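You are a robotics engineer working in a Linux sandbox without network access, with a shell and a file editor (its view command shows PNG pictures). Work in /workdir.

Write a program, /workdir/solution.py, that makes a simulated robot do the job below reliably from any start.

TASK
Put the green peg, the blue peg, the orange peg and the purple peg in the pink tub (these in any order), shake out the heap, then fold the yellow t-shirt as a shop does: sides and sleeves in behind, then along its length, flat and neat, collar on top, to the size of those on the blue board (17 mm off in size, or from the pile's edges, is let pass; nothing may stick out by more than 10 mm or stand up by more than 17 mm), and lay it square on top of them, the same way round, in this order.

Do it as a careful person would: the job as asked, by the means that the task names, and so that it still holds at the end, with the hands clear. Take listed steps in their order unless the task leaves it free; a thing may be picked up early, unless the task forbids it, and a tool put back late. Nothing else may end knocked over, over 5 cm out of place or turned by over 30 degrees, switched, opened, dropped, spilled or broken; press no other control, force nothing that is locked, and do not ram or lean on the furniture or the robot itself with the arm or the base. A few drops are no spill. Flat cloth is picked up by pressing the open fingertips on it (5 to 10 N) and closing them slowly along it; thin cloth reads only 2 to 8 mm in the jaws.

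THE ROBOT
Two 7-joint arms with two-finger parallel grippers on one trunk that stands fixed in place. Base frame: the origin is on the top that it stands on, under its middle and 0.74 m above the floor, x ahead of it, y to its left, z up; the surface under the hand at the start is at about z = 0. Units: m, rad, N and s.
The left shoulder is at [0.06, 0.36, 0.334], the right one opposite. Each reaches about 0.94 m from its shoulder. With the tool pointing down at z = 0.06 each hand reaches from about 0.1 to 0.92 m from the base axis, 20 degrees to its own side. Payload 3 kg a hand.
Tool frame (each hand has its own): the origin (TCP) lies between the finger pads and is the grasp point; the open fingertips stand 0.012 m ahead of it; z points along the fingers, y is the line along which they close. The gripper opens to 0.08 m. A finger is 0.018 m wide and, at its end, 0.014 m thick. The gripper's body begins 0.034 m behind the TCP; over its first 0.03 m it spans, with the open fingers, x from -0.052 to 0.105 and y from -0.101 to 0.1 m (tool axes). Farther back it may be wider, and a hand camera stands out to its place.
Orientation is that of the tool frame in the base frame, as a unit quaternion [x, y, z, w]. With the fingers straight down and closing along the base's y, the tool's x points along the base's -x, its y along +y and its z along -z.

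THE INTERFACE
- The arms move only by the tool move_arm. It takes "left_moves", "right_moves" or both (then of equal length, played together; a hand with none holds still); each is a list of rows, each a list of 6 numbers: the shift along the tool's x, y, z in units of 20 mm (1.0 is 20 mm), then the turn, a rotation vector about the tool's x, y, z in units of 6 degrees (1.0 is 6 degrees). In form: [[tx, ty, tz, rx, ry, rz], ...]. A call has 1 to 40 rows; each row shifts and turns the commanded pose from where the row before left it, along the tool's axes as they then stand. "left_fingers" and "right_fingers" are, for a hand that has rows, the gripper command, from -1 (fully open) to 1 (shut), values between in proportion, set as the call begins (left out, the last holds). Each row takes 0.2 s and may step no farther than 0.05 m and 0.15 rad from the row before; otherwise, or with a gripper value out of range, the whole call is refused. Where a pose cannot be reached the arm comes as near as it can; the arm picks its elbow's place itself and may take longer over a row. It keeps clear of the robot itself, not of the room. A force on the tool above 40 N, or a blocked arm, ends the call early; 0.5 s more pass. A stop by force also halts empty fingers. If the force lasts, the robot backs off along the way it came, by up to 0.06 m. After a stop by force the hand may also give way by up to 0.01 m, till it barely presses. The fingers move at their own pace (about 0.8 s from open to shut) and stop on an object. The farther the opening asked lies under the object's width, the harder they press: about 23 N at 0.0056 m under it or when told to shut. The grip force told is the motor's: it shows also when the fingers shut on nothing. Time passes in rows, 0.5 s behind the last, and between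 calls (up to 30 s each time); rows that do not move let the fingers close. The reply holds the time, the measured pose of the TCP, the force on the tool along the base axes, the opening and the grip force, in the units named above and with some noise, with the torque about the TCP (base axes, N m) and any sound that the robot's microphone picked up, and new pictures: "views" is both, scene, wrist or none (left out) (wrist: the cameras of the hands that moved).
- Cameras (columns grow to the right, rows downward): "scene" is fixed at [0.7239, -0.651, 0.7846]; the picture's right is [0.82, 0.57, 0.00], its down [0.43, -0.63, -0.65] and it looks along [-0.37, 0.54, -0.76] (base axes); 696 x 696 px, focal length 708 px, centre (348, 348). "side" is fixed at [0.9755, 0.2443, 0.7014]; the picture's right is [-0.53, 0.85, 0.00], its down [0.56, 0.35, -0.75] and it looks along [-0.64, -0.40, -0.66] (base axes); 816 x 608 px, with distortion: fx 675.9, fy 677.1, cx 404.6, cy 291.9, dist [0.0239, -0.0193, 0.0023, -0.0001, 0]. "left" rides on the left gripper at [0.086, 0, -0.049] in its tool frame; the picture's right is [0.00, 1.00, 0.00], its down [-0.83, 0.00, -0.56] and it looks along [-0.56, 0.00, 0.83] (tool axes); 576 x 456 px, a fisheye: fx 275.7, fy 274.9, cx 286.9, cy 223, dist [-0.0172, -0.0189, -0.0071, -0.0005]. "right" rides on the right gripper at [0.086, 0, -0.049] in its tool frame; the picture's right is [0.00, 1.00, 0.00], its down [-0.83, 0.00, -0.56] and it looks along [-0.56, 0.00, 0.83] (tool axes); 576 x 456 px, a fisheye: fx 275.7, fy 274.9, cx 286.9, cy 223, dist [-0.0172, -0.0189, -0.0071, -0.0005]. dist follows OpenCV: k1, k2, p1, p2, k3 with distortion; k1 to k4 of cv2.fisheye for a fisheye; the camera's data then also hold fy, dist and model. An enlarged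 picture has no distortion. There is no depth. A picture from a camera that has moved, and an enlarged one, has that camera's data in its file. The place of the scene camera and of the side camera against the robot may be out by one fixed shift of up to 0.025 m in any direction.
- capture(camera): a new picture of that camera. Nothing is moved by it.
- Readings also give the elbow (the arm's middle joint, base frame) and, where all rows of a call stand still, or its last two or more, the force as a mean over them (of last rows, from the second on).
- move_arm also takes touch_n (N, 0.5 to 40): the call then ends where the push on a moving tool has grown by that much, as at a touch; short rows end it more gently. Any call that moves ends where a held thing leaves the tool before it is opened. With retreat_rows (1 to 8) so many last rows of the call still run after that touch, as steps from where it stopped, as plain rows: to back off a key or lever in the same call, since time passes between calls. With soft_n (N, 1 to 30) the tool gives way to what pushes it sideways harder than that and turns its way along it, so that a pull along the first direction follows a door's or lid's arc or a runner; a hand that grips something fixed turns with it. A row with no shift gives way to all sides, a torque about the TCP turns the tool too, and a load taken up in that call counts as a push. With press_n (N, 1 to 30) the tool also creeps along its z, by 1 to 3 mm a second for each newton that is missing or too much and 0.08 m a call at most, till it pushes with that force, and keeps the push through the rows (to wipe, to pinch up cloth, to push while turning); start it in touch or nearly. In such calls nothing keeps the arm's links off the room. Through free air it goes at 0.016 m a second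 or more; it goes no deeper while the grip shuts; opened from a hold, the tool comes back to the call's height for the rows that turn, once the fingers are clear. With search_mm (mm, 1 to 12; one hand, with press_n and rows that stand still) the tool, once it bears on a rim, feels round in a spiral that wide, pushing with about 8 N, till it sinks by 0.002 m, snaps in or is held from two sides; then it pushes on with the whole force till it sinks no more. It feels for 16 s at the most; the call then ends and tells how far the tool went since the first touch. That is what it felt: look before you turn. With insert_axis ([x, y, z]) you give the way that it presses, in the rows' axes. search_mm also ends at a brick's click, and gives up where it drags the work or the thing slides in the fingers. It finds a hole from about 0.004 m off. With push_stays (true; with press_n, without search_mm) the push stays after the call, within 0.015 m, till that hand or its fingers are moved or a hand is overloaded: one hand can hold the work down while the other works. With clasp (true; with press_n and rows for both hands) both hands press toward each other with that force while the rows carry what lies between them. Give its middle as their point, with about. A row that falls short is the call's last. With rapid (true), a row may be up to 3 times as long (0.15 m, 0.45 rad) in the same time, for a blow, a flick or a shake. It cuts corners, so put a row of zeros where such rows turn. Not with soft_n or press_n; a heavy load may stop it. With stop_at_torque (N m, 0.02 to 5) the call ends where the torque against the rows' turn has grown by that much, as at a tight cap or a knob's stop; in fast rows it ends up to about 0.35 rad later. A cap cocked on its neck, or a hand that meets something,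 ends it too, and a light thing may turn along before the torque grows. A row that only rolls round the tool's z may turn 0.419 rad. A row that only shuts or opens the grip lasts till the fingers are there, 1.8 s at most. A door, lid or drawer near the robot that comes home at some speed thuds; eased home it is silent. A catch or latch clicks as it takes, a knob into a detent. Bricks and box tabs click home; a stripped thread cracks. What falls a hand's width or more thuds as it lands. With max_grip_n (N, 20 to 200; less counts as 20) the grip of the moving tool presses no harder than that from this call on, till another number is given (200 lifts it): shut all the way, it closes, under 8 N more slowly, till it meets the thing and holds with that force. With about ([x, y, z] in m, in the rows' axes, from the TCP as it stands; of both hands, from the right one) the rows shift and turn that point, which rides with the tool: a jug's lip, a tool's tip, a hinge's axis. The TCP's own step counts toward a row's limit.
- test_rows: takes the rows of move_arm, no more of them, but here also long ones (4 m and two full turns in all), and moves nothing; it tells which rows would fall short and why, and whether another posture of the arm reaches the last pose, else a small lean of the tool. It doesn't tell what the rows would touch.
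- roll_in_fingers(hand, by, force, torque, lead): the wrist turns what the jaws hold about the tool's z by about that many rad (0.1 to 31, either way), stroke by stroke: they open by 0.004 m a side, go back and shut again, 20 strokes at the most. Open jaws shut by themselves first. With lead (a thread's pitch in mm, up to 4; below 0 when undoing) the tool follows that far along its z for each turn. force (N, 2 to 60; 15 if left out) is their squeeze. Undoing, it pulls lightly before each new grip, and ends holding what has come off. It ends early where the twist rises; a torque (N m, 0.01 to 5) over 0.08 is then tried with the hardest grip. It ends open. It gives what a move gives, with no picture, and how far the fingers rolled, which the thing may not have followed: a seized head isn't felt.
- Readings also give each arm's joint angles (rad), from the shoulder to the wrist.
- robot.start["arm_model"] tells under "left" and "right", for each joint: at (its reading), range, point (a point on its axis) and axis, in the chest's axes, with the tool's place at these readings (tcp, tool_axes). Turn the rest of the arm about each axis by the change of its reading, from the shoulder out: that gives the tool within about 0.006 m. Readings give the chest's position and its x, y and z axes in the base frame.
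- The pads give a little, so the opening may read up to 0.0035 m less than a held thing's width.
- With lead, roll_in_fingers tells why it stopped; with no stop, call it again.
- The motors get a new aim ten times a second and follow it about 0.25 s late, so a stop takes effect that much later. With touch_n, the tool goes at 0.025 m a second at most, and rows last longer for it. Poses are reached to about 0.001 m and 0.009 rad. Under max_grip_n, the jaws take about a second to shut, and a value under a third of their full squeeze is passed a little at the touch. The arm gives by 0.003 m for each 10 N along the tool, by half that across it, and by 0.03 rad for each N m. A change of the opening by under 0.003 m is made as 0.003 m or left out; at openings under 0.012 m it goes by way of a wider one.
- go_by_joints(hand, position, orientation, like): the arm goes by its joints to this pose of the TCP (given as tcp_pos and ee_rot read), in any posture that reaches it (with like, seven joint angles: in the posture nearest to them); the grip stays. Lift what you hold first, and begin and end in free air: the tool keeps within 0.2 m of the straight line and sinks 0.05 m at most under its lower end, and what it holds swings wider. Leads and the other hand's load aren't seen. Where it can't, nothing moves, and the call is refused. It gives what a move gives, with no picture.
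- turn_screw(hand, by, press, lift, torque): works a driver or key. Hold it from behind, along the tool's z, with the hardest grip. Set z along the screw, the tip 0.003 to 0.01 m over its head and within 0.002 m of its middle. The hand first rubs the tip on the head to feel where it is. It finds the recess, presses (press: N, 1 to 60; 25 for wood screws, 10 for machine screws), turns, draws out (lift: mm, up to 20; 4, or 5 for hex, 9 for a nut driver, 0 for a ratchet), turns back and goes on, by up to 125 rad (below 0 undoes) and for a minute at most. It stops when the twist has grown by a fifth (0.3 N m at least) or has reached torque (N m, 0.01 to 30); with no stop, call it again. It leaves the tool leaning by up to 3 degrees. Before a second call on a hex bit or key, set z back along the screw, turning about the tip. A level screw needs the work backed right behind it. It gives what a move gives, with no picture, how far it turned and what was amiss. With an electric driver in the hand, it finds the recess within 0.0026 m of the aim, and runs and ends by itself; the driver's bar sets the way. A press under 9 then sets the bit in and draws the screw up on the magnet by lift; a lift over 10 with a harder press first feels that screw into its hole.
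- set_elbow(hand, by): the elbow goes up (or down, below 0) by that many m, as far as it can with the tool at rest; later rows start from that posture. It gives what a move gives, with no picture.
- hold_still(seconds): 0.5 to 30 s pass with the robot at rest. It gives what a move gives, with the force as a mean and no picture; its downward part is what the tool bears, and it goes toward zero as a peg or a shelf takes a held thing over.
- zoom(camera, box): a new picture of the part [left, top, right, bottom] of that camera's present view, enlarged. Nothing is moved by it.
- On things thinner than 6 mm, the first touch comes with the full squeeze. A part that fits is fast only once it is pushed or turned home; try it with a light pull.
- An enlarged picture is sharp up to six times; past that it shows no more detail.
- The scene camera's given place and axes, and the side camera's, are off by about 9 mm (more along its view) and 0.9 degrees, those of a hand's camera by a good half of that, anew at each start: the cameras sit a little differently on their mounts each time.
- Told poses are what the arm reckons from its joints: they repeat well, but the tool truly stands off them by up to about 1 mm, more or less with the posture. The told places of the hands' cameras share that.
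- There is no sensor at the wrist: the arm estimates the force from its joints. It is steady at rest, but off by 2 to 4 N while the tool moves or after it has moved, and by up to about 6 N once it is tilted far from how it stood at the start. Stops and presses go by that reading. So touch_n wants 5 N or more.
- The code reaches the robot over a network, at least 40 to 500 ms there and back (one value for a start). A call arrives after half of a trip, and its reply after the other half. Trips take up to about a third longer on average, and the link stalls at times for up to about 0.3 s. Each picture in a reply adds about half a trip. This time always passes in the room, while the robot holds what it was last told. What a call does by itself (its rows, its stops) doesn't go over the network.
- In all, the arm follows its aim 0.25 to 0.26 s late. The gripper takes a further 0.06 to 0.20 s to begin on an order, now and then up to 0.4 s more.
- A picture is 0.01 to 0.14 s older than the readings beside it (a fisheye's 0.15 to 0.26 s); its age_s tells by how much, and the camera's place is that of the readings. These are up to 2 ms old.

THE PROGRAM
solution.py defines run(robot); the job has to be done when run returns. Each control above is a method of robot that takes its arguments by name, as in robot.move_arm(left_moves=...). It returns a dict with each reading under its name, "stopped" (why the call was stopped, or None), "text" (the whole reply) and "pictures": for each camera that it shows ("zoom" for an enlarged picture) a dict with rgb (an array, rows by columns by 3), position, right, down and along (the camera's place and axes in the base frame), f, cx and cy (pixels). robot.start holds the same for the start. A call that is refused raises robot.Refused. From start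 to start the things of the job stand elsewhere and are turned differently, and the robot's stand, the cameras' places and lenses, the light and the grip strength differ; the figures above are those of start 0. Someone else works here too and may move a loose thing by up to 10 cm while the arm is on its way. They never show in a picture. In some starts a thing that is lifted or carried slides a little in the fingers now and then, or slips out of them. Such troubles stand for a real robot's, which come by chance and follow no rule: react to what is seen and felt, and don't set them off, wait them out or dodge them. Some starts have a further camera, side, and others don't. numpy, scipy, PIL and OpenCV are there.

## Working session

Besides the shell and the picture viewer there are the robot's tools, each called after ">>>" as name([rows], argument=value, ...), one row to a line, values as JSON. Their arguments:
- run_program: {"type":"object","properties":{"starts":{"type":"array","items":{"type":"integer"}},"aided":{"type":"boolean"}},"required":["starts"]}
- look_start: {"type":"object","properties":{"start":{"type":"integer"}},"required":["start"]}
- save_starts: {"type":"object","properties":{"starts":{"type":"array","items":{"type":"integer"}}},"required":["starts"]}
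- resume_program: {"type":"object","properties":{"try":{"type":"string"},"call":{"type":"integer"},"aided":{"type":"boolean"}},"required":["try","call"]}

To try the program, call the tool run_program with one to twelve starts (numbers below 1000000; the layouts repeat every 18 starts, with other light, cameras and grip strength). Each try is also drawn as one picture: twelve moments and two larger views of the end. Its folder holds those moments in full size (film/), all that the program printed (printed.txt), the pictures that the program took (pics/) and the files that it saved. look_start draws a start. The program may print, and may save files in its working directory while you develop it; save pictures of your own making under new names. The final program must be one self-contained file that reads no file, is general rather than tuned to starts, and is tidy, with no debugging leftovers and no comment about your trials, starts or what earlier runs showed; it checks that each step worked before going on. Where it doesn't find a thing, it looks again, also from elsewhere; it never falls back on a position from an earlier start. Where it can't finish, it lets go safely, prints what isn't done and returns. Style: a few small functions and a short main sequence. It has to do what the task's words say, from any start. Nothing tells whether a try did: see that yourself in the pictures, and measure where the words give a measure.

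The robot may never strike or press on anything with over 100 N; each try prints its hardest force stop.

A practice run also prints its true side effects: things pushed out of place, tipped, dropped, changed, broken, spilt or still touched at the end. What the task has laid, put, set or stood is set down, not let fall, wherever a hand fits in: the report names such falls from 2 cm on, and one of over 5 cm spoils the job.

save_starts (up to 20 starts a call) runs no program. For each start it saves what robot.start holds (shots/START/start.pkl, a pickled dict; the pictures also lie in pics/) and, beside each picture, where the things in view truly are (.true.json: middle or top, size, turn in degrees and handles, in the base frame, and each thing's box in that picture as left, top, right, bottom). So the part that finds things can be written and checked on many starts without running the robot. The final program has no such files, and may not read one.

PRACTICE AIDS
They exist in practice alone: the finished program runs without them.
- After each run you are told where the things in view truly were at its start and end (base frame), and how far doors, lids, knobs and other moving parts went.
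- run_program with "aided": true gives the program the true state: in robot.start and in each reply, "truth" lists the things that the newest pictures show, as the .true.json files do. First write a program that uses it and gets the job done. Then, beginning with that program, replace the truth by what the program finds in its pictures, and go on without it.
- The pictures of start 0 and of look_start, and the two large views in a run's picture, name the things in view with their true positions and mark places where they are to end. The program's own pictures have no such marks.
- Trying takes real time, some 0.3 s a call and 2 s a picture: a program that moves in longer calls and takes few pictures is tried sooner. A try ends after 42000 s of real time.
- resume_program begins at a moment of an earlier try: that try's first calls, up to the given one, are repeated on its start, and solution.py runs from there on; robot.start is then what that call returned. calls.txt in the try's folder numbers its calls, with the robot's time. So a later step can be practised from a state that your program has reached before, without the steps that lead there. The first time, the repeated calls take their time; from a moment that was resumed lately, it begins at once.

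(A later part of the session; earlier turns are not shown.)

View /workdir/dev/v/a.jpg

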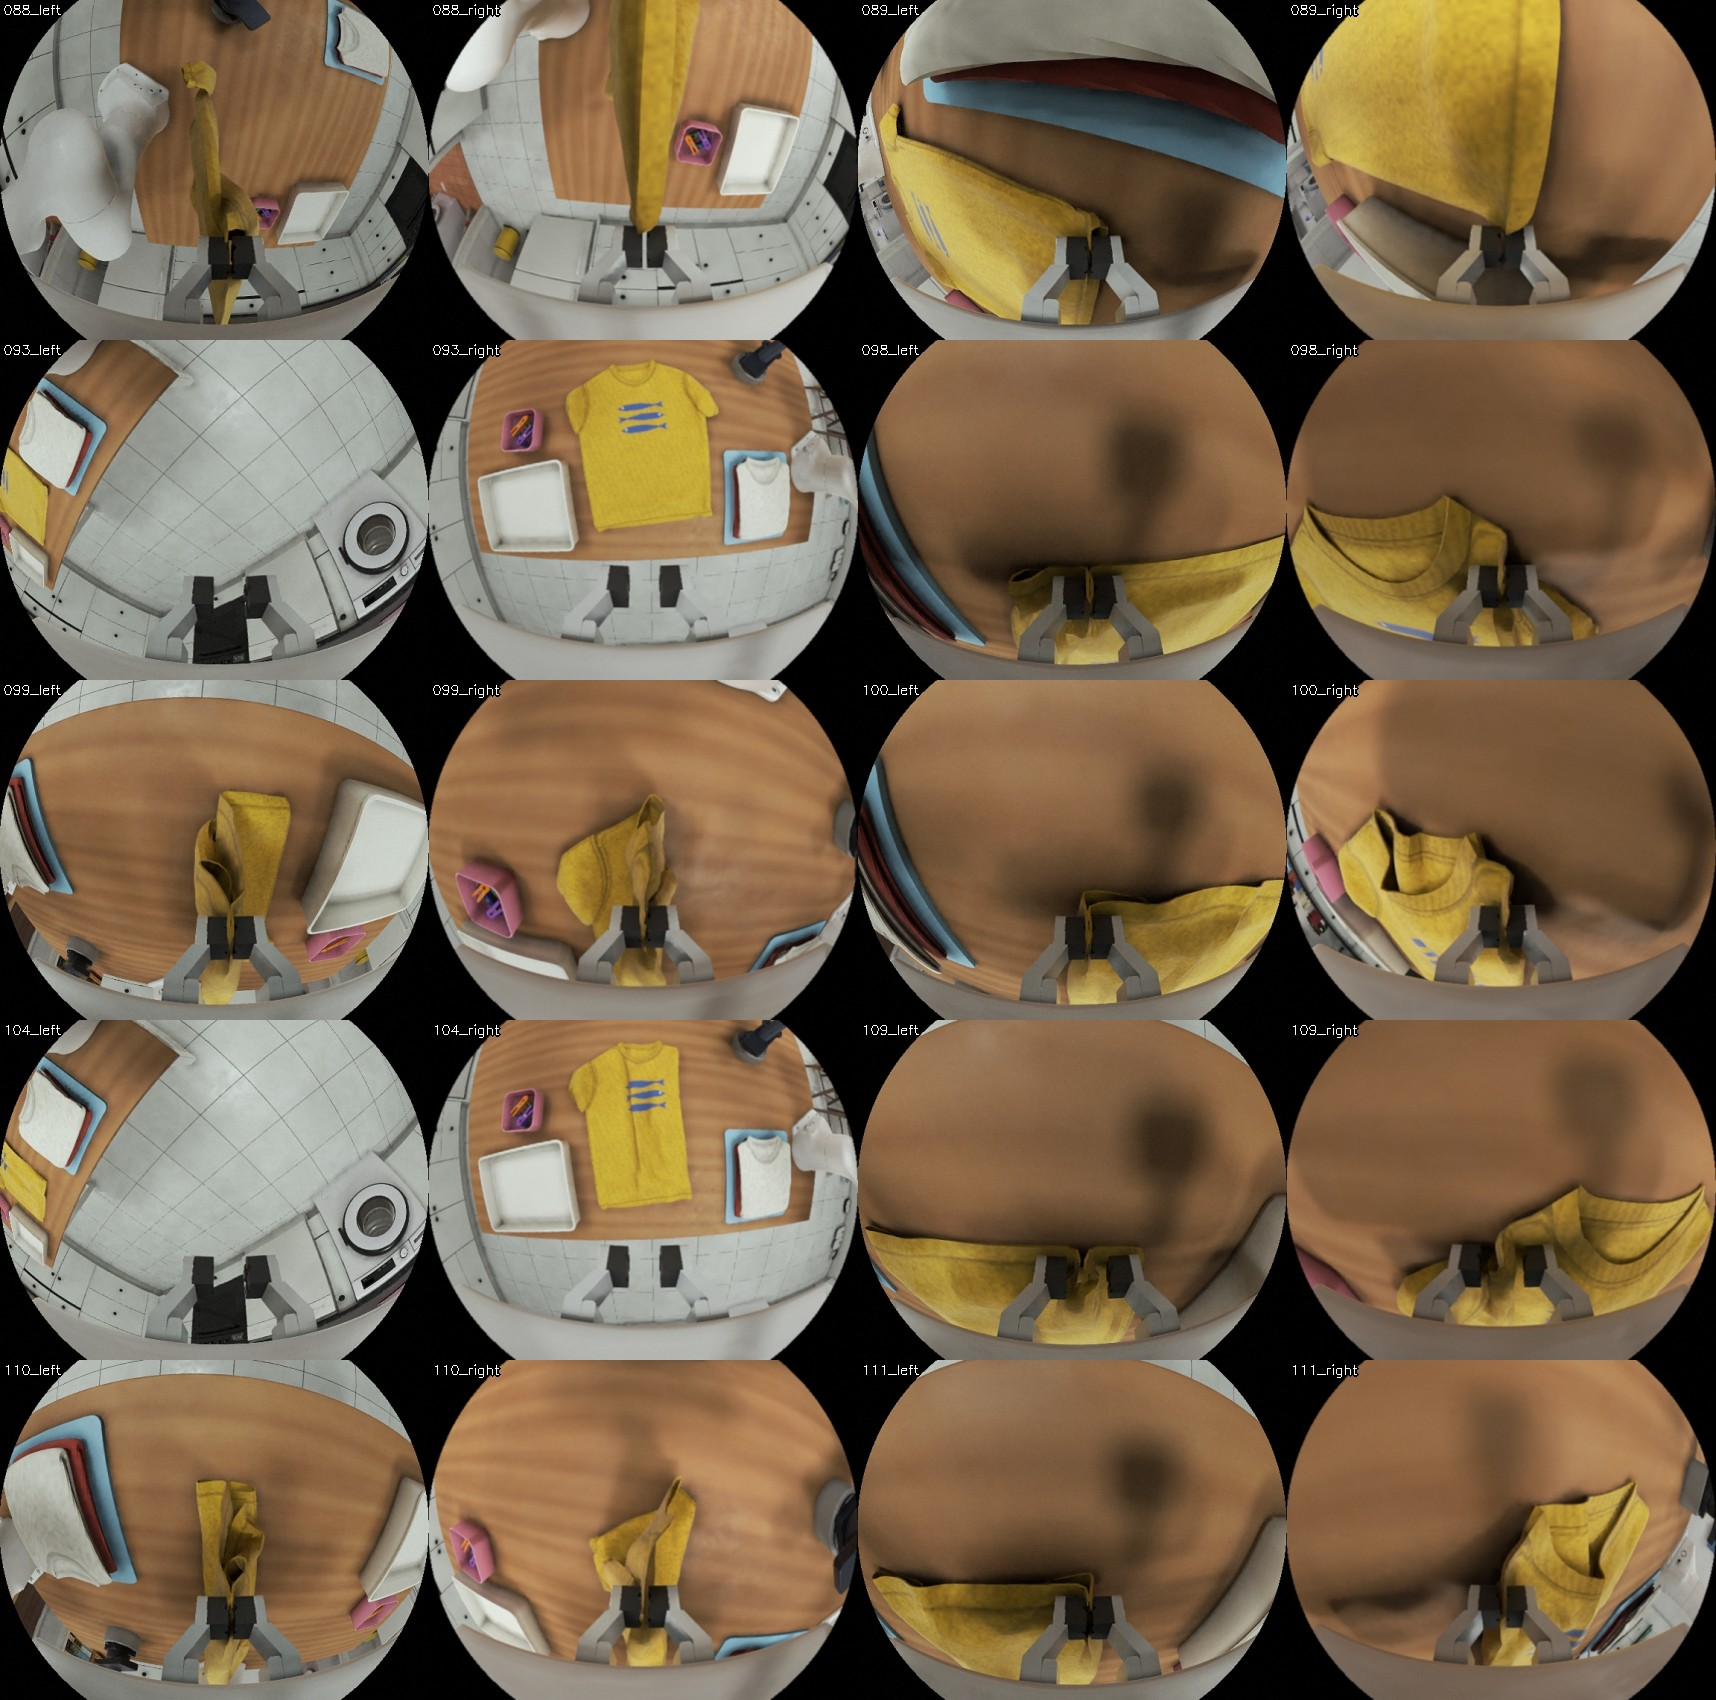

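```bash
cd /workdir; wc -l src/*.py dev/*.py; cat dev/mk.sh
```

```text
  216 src/p1_core.py
  135 src/p2_eyes.py
   90 src/p3_things.py
   97 src/p4_work.py
   64 src/p5_pegs.py
  278 src/p6_cloth.py
   10 dev/cal.py
   33 dev/chroma.py
   24 dev/colstat.py
   42 dev/dry.py
   11 dev/e2.py
    9 dev/e3.py
   36 dev/e4.py
   31 dev/e5.py
   33 dev/e6.py
   34 dev/e7.py
   11 dev/e8.py
   40 dev/fake.py
   13 dev/fk7.py
   30 dev/geo.py
   14 dev/lab0.py
   23 dev/lay.py
  110 dev/lib0.py
   26 dev/lib1.py
   58 dev/log.py
    5 dev/looks.py
   18 dev/maps.py
   12 dev/sheet.py
   21 dev/synth.py
   18 dev/t_cal.py
   11 dev/t_cal2.py
   13 dev/t_site.py
   13 dev/t_tab.py
   17 dev/use.py
    3 dev/x1.py
 1599 total
#!/bin/bash
# mk.sh [dev files...] : build solution.py
cd /workdir; cat src/p[0-9]_*.py > solution.py; for f in "$@"; do cat dev/$f.py >> solution.py; done; python3 -m py_compile solution.py && wc -l solution.py
```

```bash
cd /workdir; cat src/p1_core.py src/p2_eyes.py
```

```text
"""Put four pegs in a tub, shake out a t-shirt, fold it and lay it on a pile.

A pose is [x, y, z, yaw, pitch, roll] (m, degrees). With no pitch or roll the fingers point down and close along
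yaw + 90, and the hand's camera looks toward yaw; a positive pitch raises the camera's side.
"""
import itertools

import cv2
import numpy as np
from scipy import ndimage
from scipy.optimize import least_squares
from scipy.spatial.transform import Rotation

HANDS = ("left", "right")
SHOULDER = {"left": np.array([0.06, 0.36, 0.334]), "right": np.array([0.06, -0.36, 0.334])}
WRIST_MIDDLE = {"left": -47, "right": 45}  # yaw, from the arm's bearing, in the middle of the last joint's range
PARK = {"left": np.array([0.3, 0.66, 0.32, 0, 0, 0]), "right": np.array([0.38, -0.58, 0.32, 15, 0, 0])}
DOWN = Rotation.from_quat([0, 1, 0, 0])
LENS = np.array([0.086, 0, -0.049])
TRAVEL_Z = 0.15
# Spheres (x, y, z, radius; tool frame) that enclose a gripper and its wrist.
HAND_SPHERES = np.array([[0, y, -0.066, 0.04] for y in (-0.07, -0.025, 0.025, 0.07)]
                        + [[0, 0, z, 0.055] for z in (-0.13, -0.19, -0.25)]
                        + [[0, y, -0.01, 0.025] for y in (-0.025, 0.025)]
                        + [[0.08, 0, -0.06, 0.035], [-0.028, 0, -0.055, 0.03]])
POSTS = np.array([[0, 0, 0.9, 0.06], [0.06, 0.36, 0.36, 0.11], [0.06, -0.36, 0.36, 0.11]])  # x, y, height, radius
# Points on the underside of a gripper's body and camera.
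UNDERSIDE = np.array([[x, y, -0.034] for x in (-0.022, 0.022) for y in np.linspace(-0.101, 0.101, 11)]
                     + [[x, y, -0.06] for x in (-0.032, 0.032) for y in np.linspace(-0.101, 0.101, 5)]
                     + [[x, y, -0.034] for x in (-0.052, 0.05, 0.08, 0.105) for y in (-0.022, 0.022)])


class Trouble(Exception):
    """A step did not go as planned."""


# ---------------------------------------------------------------- geometry

def heading(degrees):
    return np.stack([np.cos(np.radians(degrees)), np.sin(np.radians(degrees))], -1)


def bearing(vector):
    return np.degrees(np.arctan2(vector[..., 1], vector[..., 0]))


def wrap(degrees):
    return (degrees + 180) % 360 - 180


def norm(vectors):
    return np.linalg.norm(vectors, axis=-1)


def unit(vectors):
    return vectors / (norm(vectors)[..., None] + 1e-12)


def pose_at(xy, z, yaw=0.0, pitch=0.0, roll=0.0):
    return np.array([xy[0], xy[1], z, yaw, pitch, roll], float)


def raised(pose, z):
    return pose_at(pose, z, *pose[3:])


def rotation(poses):
    return Rotation.from_euler("ZYX", poses[..., 3:], degrees=True) * DOWN


def on_tool(poses, points):
    """Base coordinates of points that ride with the tool, for each pose."""
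    return poses[:, None, :3] + np.einsum("nij,kj->nki", rotation(poses).as_matrix(), points)


def wrist_turn(hand, poses):
    """How far the last joint stands from the middle of its range."""
    return poses[..., 3] - bearing(poses[..., :2] - SHOULDER[hand][:2]) - WRIST_MIDDLE[hand]


def unwound(hand, pose):
    """The same pose with its yaw counted within the last joint's range."""
    turn = wrist_turn(hand, pose)
    return pose + [0, 0, 0, wrap(turn) - turn, 0, 0]


def wrists(hand, poses):
    """The wrist's centre, from the shoulder."""
    axis = rotation(poses).as_matrix()[..., 2]
    flange = poses[:, :3] - 0.207 * axis - SHOULDER[hand]
    out = flange * [1, 1, 0]
    return flange - 0.088 * unit(out - axis * np.sum(out * axis, 1, keepdims=True))


def reach_margin(hand, poses):
    """About how many metres the poses lie inside what the arm reaches."""
    stretch = norm(wrists(hand, poses))
    return np.min([stretch - 0.215, 0.69 - stretch, (152 - abs(wrist_turn(hand, poses))) / 500], 0)


def arm_spheres(hand, poses):
    """Centres and radii of spheres round the hand and the forearm, with the elbow up."""
    wrist = wrists(hand, poses)
    along = np.clip((norm(wrist) ** 2 - 0.047) / (2 * norm(wrist)), -0.32, 0.32)[:, None]
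    up = unit([0, 0, 1] - unit(wrist) * unit(wrist)[:, 2:])
    elbow = unit(wrist) * along + up * np.sqrt(0.327 ** 2 - along ** 2)
    forearm = SHOULDER[hand] + wrist[:, None] + np.linspace(0, 1, 5)[:, None] * (elbow - wrist)[:, None]
    return (np.concatenate([on_tool(poses, HAND_SPHERES[:, :3]), forearm], 1),
            np.concatenate([HAND_SPHERES[:, 3], [0.075] * 5]))


def arms_apart(paths):
    """The distance between the two arms at each step of paths of equal length."""
    (left, left_radii), (right, right_radii) = (arm_spheres(hand, paths[hand]) for hand in HANDS)
    return (norm(left[:, :, None] - right[:, None]) - left_radii[:, None] - right_radii).min((1, 2))


def body_margin(poses):
    """The distance of a gripper from the mast and from the arms' bases."""
    centres = on_tool(poses, HAND_SPHERES[:, :3])[:, :, None]
    offsets = centres - np.concatenate([np.broadcast_to(POSTS[:, :2], centres.shape[:2] + (3, 2)),
                                        np.minimum(centres[..., 2:], POSTS[:, 2:3])], -1)
    return (norm(offsets) - POSTS[:, 3] - HAND_SPHERES[:, 3:]).min((1, 2))


def interpolate(waypoints, step=0.048, turn=0.145):
    """Rows for each hand from its first waypoint through the others, the hands keeping time."""
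    rows = {hand: [] for hand in waypoints}
    for legs in zip(*(zip(way[:-1], way[1:]) for way in waypoints.values())):
        need = max(max(norm(b[:3] - a[:3]) / step, np.radians(np.hypot(*(b - a)[4:]) + abs(b[3] - a[3])) / turn)
                   for a, b in legs)
        for hand, (a, b) in zip(waypoints, legs):
            rows[hand] += list(np.linspace(a, b, max(1, int(np.ceil(need))) + 1)[1:])
    return {hand: np.array(path) for hand, path in rows.items()}


def swing(hand, start, end):
    """Waypoints through free air: up, round the shoulder, and down."""
    a, b = (np.r_[norm(p[:2] - SHOULDER[hand][:2]), bearing(p[:2] - SHOULDER[hand][:2]), max(p[2], TRAVEL_Z), p[3:]]
            for p in (start, end))
    arc = [pose_at(SHOULDER[hand][:2] + p[0] * heading(p[1]), *p[2:]) for p in np.linspace(a, b, 3)]
    return [start] + arc + [end]


def camera_at(hand, position, yaw, pitch=22):
    """The pose that puts the hand's camera at a position."""
    pose = pose_at(position, position[2], yaw, pitch)
    pose[:3] -= rotation(pose).apply(LENS)
    return unwound(hand, pose)


# ---------------------------------------------------------------- moving

class Arms:
    """The robot's two arms; every move is checked before and after."""

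    def __init__(self, robot):
        self.robot, self.state, self.table = robot, robot.start, None

    def pose(self, hand):
        angles = (Rotation.from_quat(self.state[hand + "_ee_rot"]) * DOWN.inv()).as_euler("ZYX", degrees=True)
        return unwound(hand, np.r_[self.state[hand + "_tcp_pos"], angles])

    def opening(self, hand):
        return self.state[hand + "_finger_gap"]

    def clear(self, paths):
        """Whether the arms stay apart, or at least come no closer than they are."""
        count = len(next(iter(paths.values())))
        now = {hand: self.pose(hand)[None] for hand in HANDS}
        both = {hand: paths.get(hand, now[hand].repeat(count, 0)) for hand in HANDS}
        return arms_apart(both).min() > min(0.015, arms_apart(now)[0] - 0.003)

    def play(self, paths, opening=None, views="none", **options):
        """Run rows of poses; raise Trouble where the arms don't get there."""
        if not self.clear(paths):
            raise Trouble("the arms would meet")
        count = len(next(iter(paths.values())))
        for first in range(0, count, 40):
            call = dict(options, views=views if first + 40 >= count else "none")
            for hand, path in paths.items():
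                poses = np.vstack([self.pose(hand), path[first:first + 40]])
                turns = rotation(poses)
                shifts = turns[:-1].inv().apply(np.diff(poses[:, :3], axis=0)) / 0.02
                call[hand + "_moves"] = np.c_[shifts, (turns[:-1].inv() * turns[1:]).as_rotvec(True) / 6].tolist()
                if opening is not None:
                    call[hand + "_fingers"] = float(np.clip(1 - opening / 0.04, -1, 1))
            try:
                self.state = self.robot.move_arm(**call)
            except self.robot.Refused as refusal:
                raise Trouble(f"a move was refused: {refusal}")
            miss = max(norm(self.pose(hand)[:3] - path[:first + 40][-1, :3]) for hand, path in paths.items())
            if "touch_n" not in options and (self.state["stopped"] or miss > 0.012):
                raise Trouble(f"a move fell short: {self.state['stopped'] or 'out of reach'}")

    def follow(self, waypoints, step=0.048, **options):
        """Go through waypoints, rising where a gripper's body would meet something."""
        paths = interpolate({hand: [self.pose(hand), *way] for hand, way in waypoints.items()}, step)
        for path in paths.values():
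            path[:, 2] -= self.table.headroom(path).clip(None, 0) if self.table else 0
        self.play(interpolate({hand: [self.pose(hand), *path] for hand, path in paths.items()}, 0.049, 0.148), **options)

    def travel(self, goals, **options):
        """Take empty hands through free air, together or else one after the other."""
        ways = {hand: swing(hand, self.pose(hand), goal) for hand, goal in goals.items()}
        for waits in [None, *ways]:
            timed = {hand: way if waits is None else [way[0]] * 4 + way if hand == waits else way + [way[-1]] * 4
                     for hand, way in ways.items()}
            timed = {hand: way + [way[-1]] for hand, way in timed.items()}
            paths = interpolate(timed)
            if self.clear(paths):
                return self.play(paths, **options)
        if all(goal is PARK[hand] for hand, goal in goals.items()):
            raise Trouble("the arms are in each other's way")
        self.travel(PARK)
        self.follow({hand: swing(hand, self.pose(hand), goal) + [goal] for hand, goal in goals.items()}, **options)


# ---------------------------------------------------------------- seeing

CELL = 0.002
# Each colour as a range of directions (degrees) and of distances from the table's own colour, in log chroma.
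COLOURS = {"table": (0, 360, 0, 0.17), "yellow": (80, 135, 0.2, 9), "green": (140, 195, 0.25, 9),
           "orange": (15, 78, 0.19, 9), "blue": (195, 255, 0.6, 9), "purple": (258, 310, 0.3, 9),
           "pink": (262, 325, 0.24, 0.8), "board": (200, 240, 0.56, 0.9), "white": (205, 250, 0.3, 0.55)}


class View:
    """One picture from a hand's camera."""

    def __init__(self, eyes, hand, picture, tool):
        self.eyes, self.hand, self.picture, self.tool = eyes, hand, picture, tool
        light = np.log(cv2.GaussianBlur(picture["rgb"].astype("f4"), (0, 0), 0.7) + 8)
        self.grey, chroma = light.mean(2), -np.diff(light, axis=2)
        if hand not in eyes.table_colour:
            wood = chroma[(chroma.min(2) > 0.12) & (np.ptp(chroma, axis=2) < 0.3)]
            eyes.table_colour[hand] = np.median(wood, 0)
        self.chroma = (chroma - eyes.table_colour[hand]).astype("f4")

    def mount(self, error=None):
        """The camera's place and axes, put right by the error of its mount."""
        error = self.eyes.error[self.hand] if error is None else error
        axes = np.array([self.picture[name] for name in ("right", "down", "along")])
        return (self.picture["position"] + self.tool.apply(error[:3]),
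                Rotation.from_rotvec(self.tool.apply(error[3:])).apply(axes))

    def pixels(self, points):
        """Where points show in the picture; far outside it where the fingers hide them."""
        position, axes = self.mount()
        x, y, z = np.moveaxis((points - position) @ axes.T, -1, 0)
        scale, picture = 1 / np.maximum(z, 1e-3), self.picture
        if "dist" in picture:
            angle = np.arctan2(np.hypot(x, y), z)
            scale = angle * np.polyval([*picture["dist"][::-1], 1], angle ** 2) / (np.hypot(x, y) + 1e-9)
        pixels = np.stack([picture["cx"] + picture["f"] * scale * x,
                           picture["cy"] + picture.get("fy", picture["f"]) * scale * y], -1)
        return np.where(((y < 0.27 * z) & (z > 0.55 * np.hypot(x, y)))[..., None], pixels, -99).astype("f4")

    def sample(self, layer, grid, z):
        """A layer of the picture as it falls on a grid of places at one height; NaN where unseen."""
        pixels = self.pixels(np.dstack([grid, np.full(grid.shape[:2], z)]))
        return cv2.remap(layer, pixels, None, cv2.INTER_LINEAR, borderValue=(np.nan,) * 4)

    def shows(self, grid, z, *colours):
        """1 where one of the colours shows on the grid, 0 where none does, NaN where unseen."""
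        chroma = self.sample(self.chroma, grid, z)
        hue, strength = bearing(chroma) % 360, norm(chroma)
        found = [(hue >= a) & (hue <= b) & (strength >= low) & (strength < high)
                 for a, b, low, high in map(COLOURS.get, colours)]
        return np.where(np.isnan(strength), np.nan, np.any(found, 0))


def grid_about(middle, half, yaw=0.0, cell=CELL):
    """Places on the table round a point; rows run along yaw, columns to its left."""
    along, across = (np.arange(-round(h / cell), round(h / cell) + 1) * cell for h in np.broadcast_to(half, 2))
    return np.asarray(middle) + along[:, None, None] * heading(yaw) + across[None, :, None] * heading(yaw + 90)


TABLE = grid_about([0.5, 0], [0.62, 1.0], cell=0.003)


def disc(radius):
    return cv2.getStructuringElement(cv2.MORPH_ELLIPSE, (2 * radius + 1,) * 2)


def opened(mask, radius):
    return cv2.morphologyEx(mask.astype("u1"), cv2.MORPH_OPEN, disc(radius)) > 0


def closed(mask, radius):
    return cv2.morphologyEx(mask.astype("u1"), cv2.MORPH_CLOSE, disc(radius)) > 0


def blobs(mask, least=1):
    """The connected parts of a mask with at least so many cells, the largest first."""
    count, labels, stats, _ = cv2.connectedComponentsWithStats(mask.astype("u1"))
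    return [labels == i for i in sorted(range(1, count), key=lambda i: -stats[i, 4]) if stats[i, 4] >= least]


def box_round(points):
    """The smallest rectangle round points: middle, (length, width), and the bearing of its length."""
    middle, size, yaw = cv2.minAreaRect(points.astype("f4"))
    return np.array(middle), np.array(sorted(size)[::-1]), yaw if size[0] >= size[1] else yaw + 90


class Eyes:
    """The two hand cameras."""

    def __init__(self):
        self.error = {hand: np.zeros(6) for hand in HANDS}
        self.table_colour = {}

    def view(self, state, hand, name=None):
        return View(self, hand, state["pictures"][name or hand], Rotation.from_quat(state[hand + "_ee_rot"]))

    def calibrate(self, sightings):
        """Find the mounts' errors from (view, name, place) sightings of pegs that lie still."""
        rays = []
        for view, name, place in sightings:
            position, axes = view.mount()
            rays.append(axes @ (np.r_[place, PEG_Z] - position))
        names = np.array([name for _, name, _ in sightings])

        def misses(values):
            errors, places = dict(zip(HANDS, values.reshape(2, 6) * MOUNT_PLAY)), []
            for (view, _, _), ray in zip(sightings, rays):
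                position, axes = view.mount(errors[view.hand])
                way = ray @ axes
                places.append(position[:2] + way[:2] * (PEG_Z - position[2]) / way[2])
            places, weights = np.array(places), 1 / (0.0005 + 0.003 * norm(np.array(rays)))
            for name in set(names):
                places[names == name] -= np.average(places[names == name], 0, weights[names == name] ** 2)
            return np.r_[(places * weights[:, None]).ravel(), values]

        self.error = dict(zip(HANDS, least_squares(misses, np.zeros(12), loss="soft_l1").x.reshape(2, 6) * MOUNT_PLAY))


PEG_Z = 0.013
MOUNT_PLAY = np.array([0.004] * 3 + [0.007] * 3)


def pegs_in(view, colour, grid):
    """Middle and bearing of all that looks like a peg of that colour on the bare table."""
    seen, table, found = view.shows(grid, PEG_Z, colour), view.shows(grid, PEG_Z, "table") == 1, []
    cell = norm(grid[1, 0] - grid[0, 0])
    for blob in blobs(closed(seen == 1, 1), 0.0005 / cell ** 2):
        middle, (length, width), _ = box_round(grid[blob])
        rim = (cv2.dilate(blob.astype("u1"), disc(round(0.012 / cell))) > 0) & ~blob
        if 0.052 < length < 0.095 and 0.011 < width < 0.048 and table[rim].mean() > 0.35 and not np.isnan(seen[rim]).any():
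            found.append((grid[blob].mean(0), bearing(np.linalg.eigh(np.cov(grid[blob].T))[1][:, 1])))
    return found
```

```bash
cd /workdir; cat src/p3_things.py src/p4_work.py src/p5_pegs.py
```

```text
# ---------------------------------------------------------------- the things on the table

def covered(views, grid, z, *colours):
    """The cells where some view shows one of the colours."""
    return np.any([opened(view.shows(grid, z, *colours) == 1, 1) for view in views], 0)


def agreed(views, grid, heights, *colours):
    """The cells that are seen, and where no view shows anything but these colours at any of the heights."""
    seen = np.array([view.shows(grid, z, *colours) for view in views for z in heights])
    return (seen == 1).any(0) & (seen != 0).all(0)


def inside(grid, middle, size, yaw):
    return (abs((grid - middle) @ heading(np.array([yaw, yaw + 90])).T) < np.asarray(size) / 2).all(-1)


def hull(mask):
    return cv2.fillConvexPoly(np.zeros(mask.shape, "u1"), cv2.convexHull(cv2.findNonZero(mask.astype("u1"))), 1) > 0


class Table:
    """Where cloth may lie, and how high things stand."""

    def __init__(self, views):
        seen = np.array([view.shows(TABLE, 0, "table", "yellow") for view in views])
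        top = inside(TABLE, *box_round(TABLE[blobs(opened((seen == 1).sum(0) > 0.4 * (seen >= 0).sum(0), 4))[0]]))
        bare = closed(covered(views, TABLE, 0, "table", "yellow") & top, 5)
        tall = opened(~bare & ~covered(views, TABLE, 0.045, "table", "yellow") & top, 6)
        self.room = (ndimage.distance_transform_edt(bare) - ndimage.distance_transform_edt(~bare)) * 0.003
        self.height = 0.062 * (cv2.dilate(tall.astype("u1"), disc(3)) > 0)

    def mark(self, pile):
        self.height[inside(TABLE, pile.middle, pile.size + 0.07, pile.yaw)] = 0.008
        self.height[inside(TABLE, pile.middle, pile.size + 0.02, pile.yaw)] = pile.top

    @staticmethod
    def read(layer, points):
        cells = np.clip(np.round((points[..., :2] - TABLE[0, 0]) / 0.003), 0, np.array(layer.shape) - 1).astype(int)
        return layer[cells[..., 0], cells[..., 1]]

    def headroom(self, poses):
        """How far a gripper's body stays over what is under it."""
        points = on_tool(poses, UNDERSIDE)
        return (points[..., 2] - self.read(self.height, points)).min(1)


def find_tub(views, grid=TABLE):
    """The tub's middle and the bearing of a side."""
    for blob in blobs(opened(closed(covered(views, grid, 0.03, "pink"), 2), 4), 500)[:1]:
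        near = grid_about(grid[blob].mean(0), 0.13)
        outlines = [blobs(opened(closed(view.shows(near, z, "pink") == 1, 2), 3), 1500)[:1]
                    for view in views for z in (0.012, 0.052) if not np.isnan(view.shows(near, z, "pink")[25:-25, 25:-25]).any()]
        outlines = [hull(found[0]) for found in outlines if found]
        if outlines:
            body = np.mean(outlines, 0) > 0.8
            if body.any():
                middle, size, yaw = box_round(near[body])
                if 0.085 < size[1] and size[0] < 0.135:
                    return middle, yaw
    return None


class Pile:
    """The folded shirts: middle, size (length, width), top, and the bearing from collar to fold."""

    top = 0.052

    def __init__(self, views):
        boards = [box_round(TABLE[blob]) for blob in blobs(closed(covered(views, TABLE, 0.008, "board"), 5), 500)]
        boards = [board for board in boards if 0.22 < board[1][0] < 0.32 and 0.18 < board[1][1] < 0.27]
        if not boards:
            raise Trouble("the blue board isn't in sight")
        middle, size, yaw = boards[0]
        grid = grid_about(middle, size / 2 + 0.01, yaw)
        views = [view for view in views if not np.isnan(view.shows(grid, 0.04, "table")).any()]
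        if not views:
            raise Trouble("the pile isn't in full view")
        view = min(views, key=lambda view: norm(view.mount()[0][:2] - middle) - 0.2 * ("dist" not in view.picture))
        shirts = blobs(opened(view.shows(grid, 0.04, "table", "board") == 0, 5))[0]
        spread = grid[shirts] @ heading(np.array([yaw, yaw + 90])).T
        low, high = np.percentile(spread, [0.3, 99.7], 0)
        self.middle, self.size = (low + high) / 2 @ heading(np.array([yaw, yaw + 90])), high - low
        face = view.sample(view.grey, grid_about(self.middle, self.size / 2 * [0.8, 0.6], yaw), 0.048)
        seams = np.nan_to_num(cv2.GaussianBlur(face, (0, 0), 1) - cv2.GaussianBlur(face, (0, 0), 4)) ** 2
        first, last = seams[:len(seams) // 3].mean(), seams[-len(seams) // 3:].mean()
        self.ratio = first / last
        self.yaw = wrap(yaw if first > last else yaw + 180)


# ---------------------------------------------------------------- the workplace

TILTS = np.array([[0, 0, 0, 0, pitch, roll] for pitch in range(-35, 36, 5) for roll in range(-40, 41, 10)], float)
SURVEY = [{"left": ((0.36, 0.22, 0.70), 0, 18), "right": ((0.36, -0.30, 0.70), 0, 18)},
          {"left": ((0.42, 0.52, 0.50), 20, 22), "right": ((0.46, 0.00, 0.36), 30, 15)},
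          {"left": ((0.46, 0.02, 0.36), -30, 15), "right": ((0.33, -0.46, 0.45), -20, 22)},
          {"left": ((0.62, 0.12, 0.42), -180, 20), "right": ((0.46, -0.50, 0.42), 90, 18)},
          {"left": ((0.44, 0.40, 0.45), -90, 12), "right": ((0.66, -0.16, 0.42), 180, 20)}]


def tilted(table, ways, upright):
    """Tilt each waypoint as little as lets the arms reach it and keep clear; also gives what margin is missing.

    The waypoints numbered in upright keep their roll, so that both fingertips meet the table."""
    ways, worst = {hand: np.array(way) for hand, way in ways.items()}, 0.0
    last = dict.fromkeys(ways, 0.0)
    for i in range(len(next(iter(ways.values())))):
        tilts = TILTS[TILTS[:, 5] == 0] if i in upright else TILTS
        poses, lack, effort = {}, {}, {}
        for hand, way in ways.items():
            options = way[i] + tilts
            level = [other for other in way[max(i - 1, 0):i + 2] if other[2] == way[i, 2] and norm(other[:2] - way[i, :2]) < 0.06]
            room = [table.headroom(np.c_[np.tile(other[:3], (len(tilts), 1)), options[:, 3:]]) - 0.002 for other in level]
            missing = np.min([reach_margin(hand, options), body_margin(options), *room], 0).clip(None, 0)
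            cost = 2e-5 * (norm(tilts) + 0.5 * norm(tilts - last[hand]))
            best = np.argsort(cost - missing)[:40]
            poses[hand], lack[hand], effort[hand] = options[best], missing[best], cost[best]
        picks = dict(zip(ways, np.indices([len(p) for p in poses.values()]).reshape(len(ways), -1)))
        missing = sum(lack[hand][picks[hand]] for hand in ways)
        if len(ways) == 2:
            missing = missing + (arms_apart({hand: poses[hand][picks[hand]] for hand in ways}) - 0.028).clip(None, 0)
        best = np.argmin(sum(effort[hand][picks[hand]] for hand in ways) - missing)
        worst = min(worst, missing[best])
        for hand, way in ways.items():
            last[hand] = poses[hand][picks[hand][best]] - way[i]
            way[i] += last[hand]
    return ways, -worst


def fitted(table, ways, upright=()):
    """The best way round for each hand, and the tilts, for waypoints that fix only the line of closing."""
    plans = []
    for flips in itertools.product((0, 1), repeat=len(ways)):
        turned = {}
        for (hand, way), flip in zip(ways.items(), flips):
            way = np.array(way) * ([1, 1, 1, 1, -1, -1] if flip else 1) + [0, 0, 0, 180 * flip, 0, 0]
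            way[:, 3] -= 360 * np.round(wrist_turn(hand, way).mean() / 360)
            turned[hand] = way
        plan, lack = tilted(table, turned, upright)
        strain = sum(norm(plan[hand] - turned[hand]).mean() + 0.03 * abs(wrist_turn(hand, plan[hand])).max() for hand in ways)
        plans.append((lack + 1e-4 * strain, plan))
    return min(plans, key=lambda entry: entry[0])[::-1]


class Work:
    """The arms, the cameras, and what is known of the table."""

    def __init__(self, robot):
        self.robot, self.arms, self.eyes = robot, Arms(robot), Eyes()

    @property
    def table(self):
        return self.arms.table

    def survey(self, stations):
        """Pictures from both hands at each station."""
        views = []
        for station in stations:
            self.arms.travel({hand: camera_at(hand, *place) for hand, place in station.items()}, opening=0.08, views="wrist")
            views += [self.eyes.view(self.arms.state, hand) for hand in HANDS]
        return views

    def go(self, goals, **options):
        """Take these hands to their goals, and the other one out of the way."""
        self.arms.travel({**PARK, **goals}, **options)

    def look(self, middle, half=0.28, z=0.5):
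        """An enlarged picture from over a place."""
        hand = min(HANDS, key=lambda hand: abs(norm(middle - SHOULDER[hand][:2]) - 0.45))
        out = bearing(middle - SHOULDER[hand][:2])
        poses = np.array([camera_at(hand, np.r_[middle + 0.03 * heading(out + turn), z], out + turn)
                          for turn in (0, -30, 30, -60, 60, -90, 90)])
        pose = poses[np.argmax(np.minimum(reach_margin(hand, poses), body_margin(poses)).clip(None, 0.02))]
        self.go({hand: pose}, views="wrist")
        view = self.eyes.view(self.arms.state, hand)
        rim = view.pixels(np.c_[middle + half * heading(np.arange(0, 360, 15)), np.zeros(24)])
        rim = rim[rim[:, 0] > 0]
        box = [*np.floor(rim.min(0)).astype(int).tolist(), *np.ceil(rim.max(0)).astype(int).tolist()]
        return View(self.eyes, hand, self.robot.zoom(camera=hand, box=box)["pictures"]["zoom"], view.tool)

    def plan(self, ways, upright=()):
        ways, lack = fitted(self.table, ways, upright)
        if lack > 0.02:
            raise Trouble("there is no room for the hands")
        return ways


# ---------------------------------------------------------------- the pegs

PEGS = ("green", "blue", "orange", "purple")


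def sightings_of(views, colour):
    """The sightings (view, middle, bearing) of a peg at the place that most views agree on."""
    found = [(view, *peg) for view in views for peg in pegs_in(view, colour, TABLE)]
    groups = [[other for other in found if norm(other[1] - one[1]) < 0.03] for one in reversed(found)]
    return max(groups, key=len, default=[])


def peg_ways(work, peg, tub, slot):
    """For the hand that does it best: over the peg, at it, up, over the tub, and in it."""
    (middle, along), (centre, side) = peg, tub
    across = side + 45 + 90 * (slot // 2)
    place, plans = centre + heading(across) * (0.018, -0.018)[slot % 2], []
    for hand, turn in itertools.product(HANDS, (0, -180)):
        yaw = along + (across - 90 - along) % 180 + turn
        way = [pose_at(middle, z, along) for z in (0.09, 0.018, 0.12)] + [pose_at(place, z, yaw) for z in (0.18, (0.03, 0.042)[slot // 2])]
        plan, lack = fitted(work.table, {hand: way}, upright=(0, 1, 4))
        plans.append((lack + 1e-5 * abs(yaw - along), hand, plan[hand]))
    return min(plans, key=lambda entry: entry[0])[1:]


def put_peg(work, colour, peg, tub, slot):
    """Move one peg into the tub; gives where the tub was seen."""
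    arms = work.arms
    for _ in range(3):
        hand, way = peg_ways(work, peg, tub, slot)
        if norm(arms.pose(hand)[:3] - way[0][:3]) < 0.01:
            break
        work.go({hand: way[0]}, opening=0.04, views="wrist")
        found = pegs_in(work.eyes.view(arms.state, hand), colour, grid_about(peg[0], 0.17))
        if not found:
            raise Trouble(f"the {colour} peg has gone from its place")
        peg = found[0]
    arms.follow({hand: [way[0], raised(way[1], 0.045), raised(way[1], 0.025), way[1]]})
    arms.follow({hand: [way[1]]}, opening=0)
    if not 0.012 < arms.opening(hand) < 0.024:
        raise Trouble(f"the {colour} peg isn't in the fingers")
    arms.follow({hand: [way[2], way[3], way[3]]}, views="wrist")
    seen = find_tub([work.eyes.view(arms.state, hand)], grid_about(tub[0], 0.2))
    if seen is None:
        raise Trouble("the tub has gone from its place")
    way[3:, :2] += seen[0] - tub[0]
    way[3:, 3] += wrap(4 * (seen[1] - tub[1])) / 4
    arms.follow({hand: [raised(way[4], 0.11), raised(way[4], 0.06), way[4] + [0, 0, 0.008, 0, 0, 0], way[4]]})
    arms.follow({hand: [way[4]]}, opening=arms.opening(hand) + 0.008)
    arms.follow({hand: [raised(way[4], TRAVEL_Z)]})
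    return seen[0], tub[1] + wrap(4 * (seen[1] - tub[1])) / 4


def put_pegs_away(work):
    """Put the pegs in the tub; gives the last views of the table."""
    views = work.survey(SURVEY)
    seen = {colour: sightings_of(views, colour) for colour in PEGS}
    work.eyes.calibrate([(view, colour, middle) for colour in PEGS for view, middle, _ in seen[colour]])
    work.arms.table, tub = Table(views), find_tub(views)
    for slot, colour in enumerate(PEGS):
        tub = put_peg(work, colour, min(sightings_of(views, colour), key=lambda s: norm(s[0].mount()[0][:2] - s[1]))[1:], tub, slot)
    return work.survey(SURVEY[2::-1])
```

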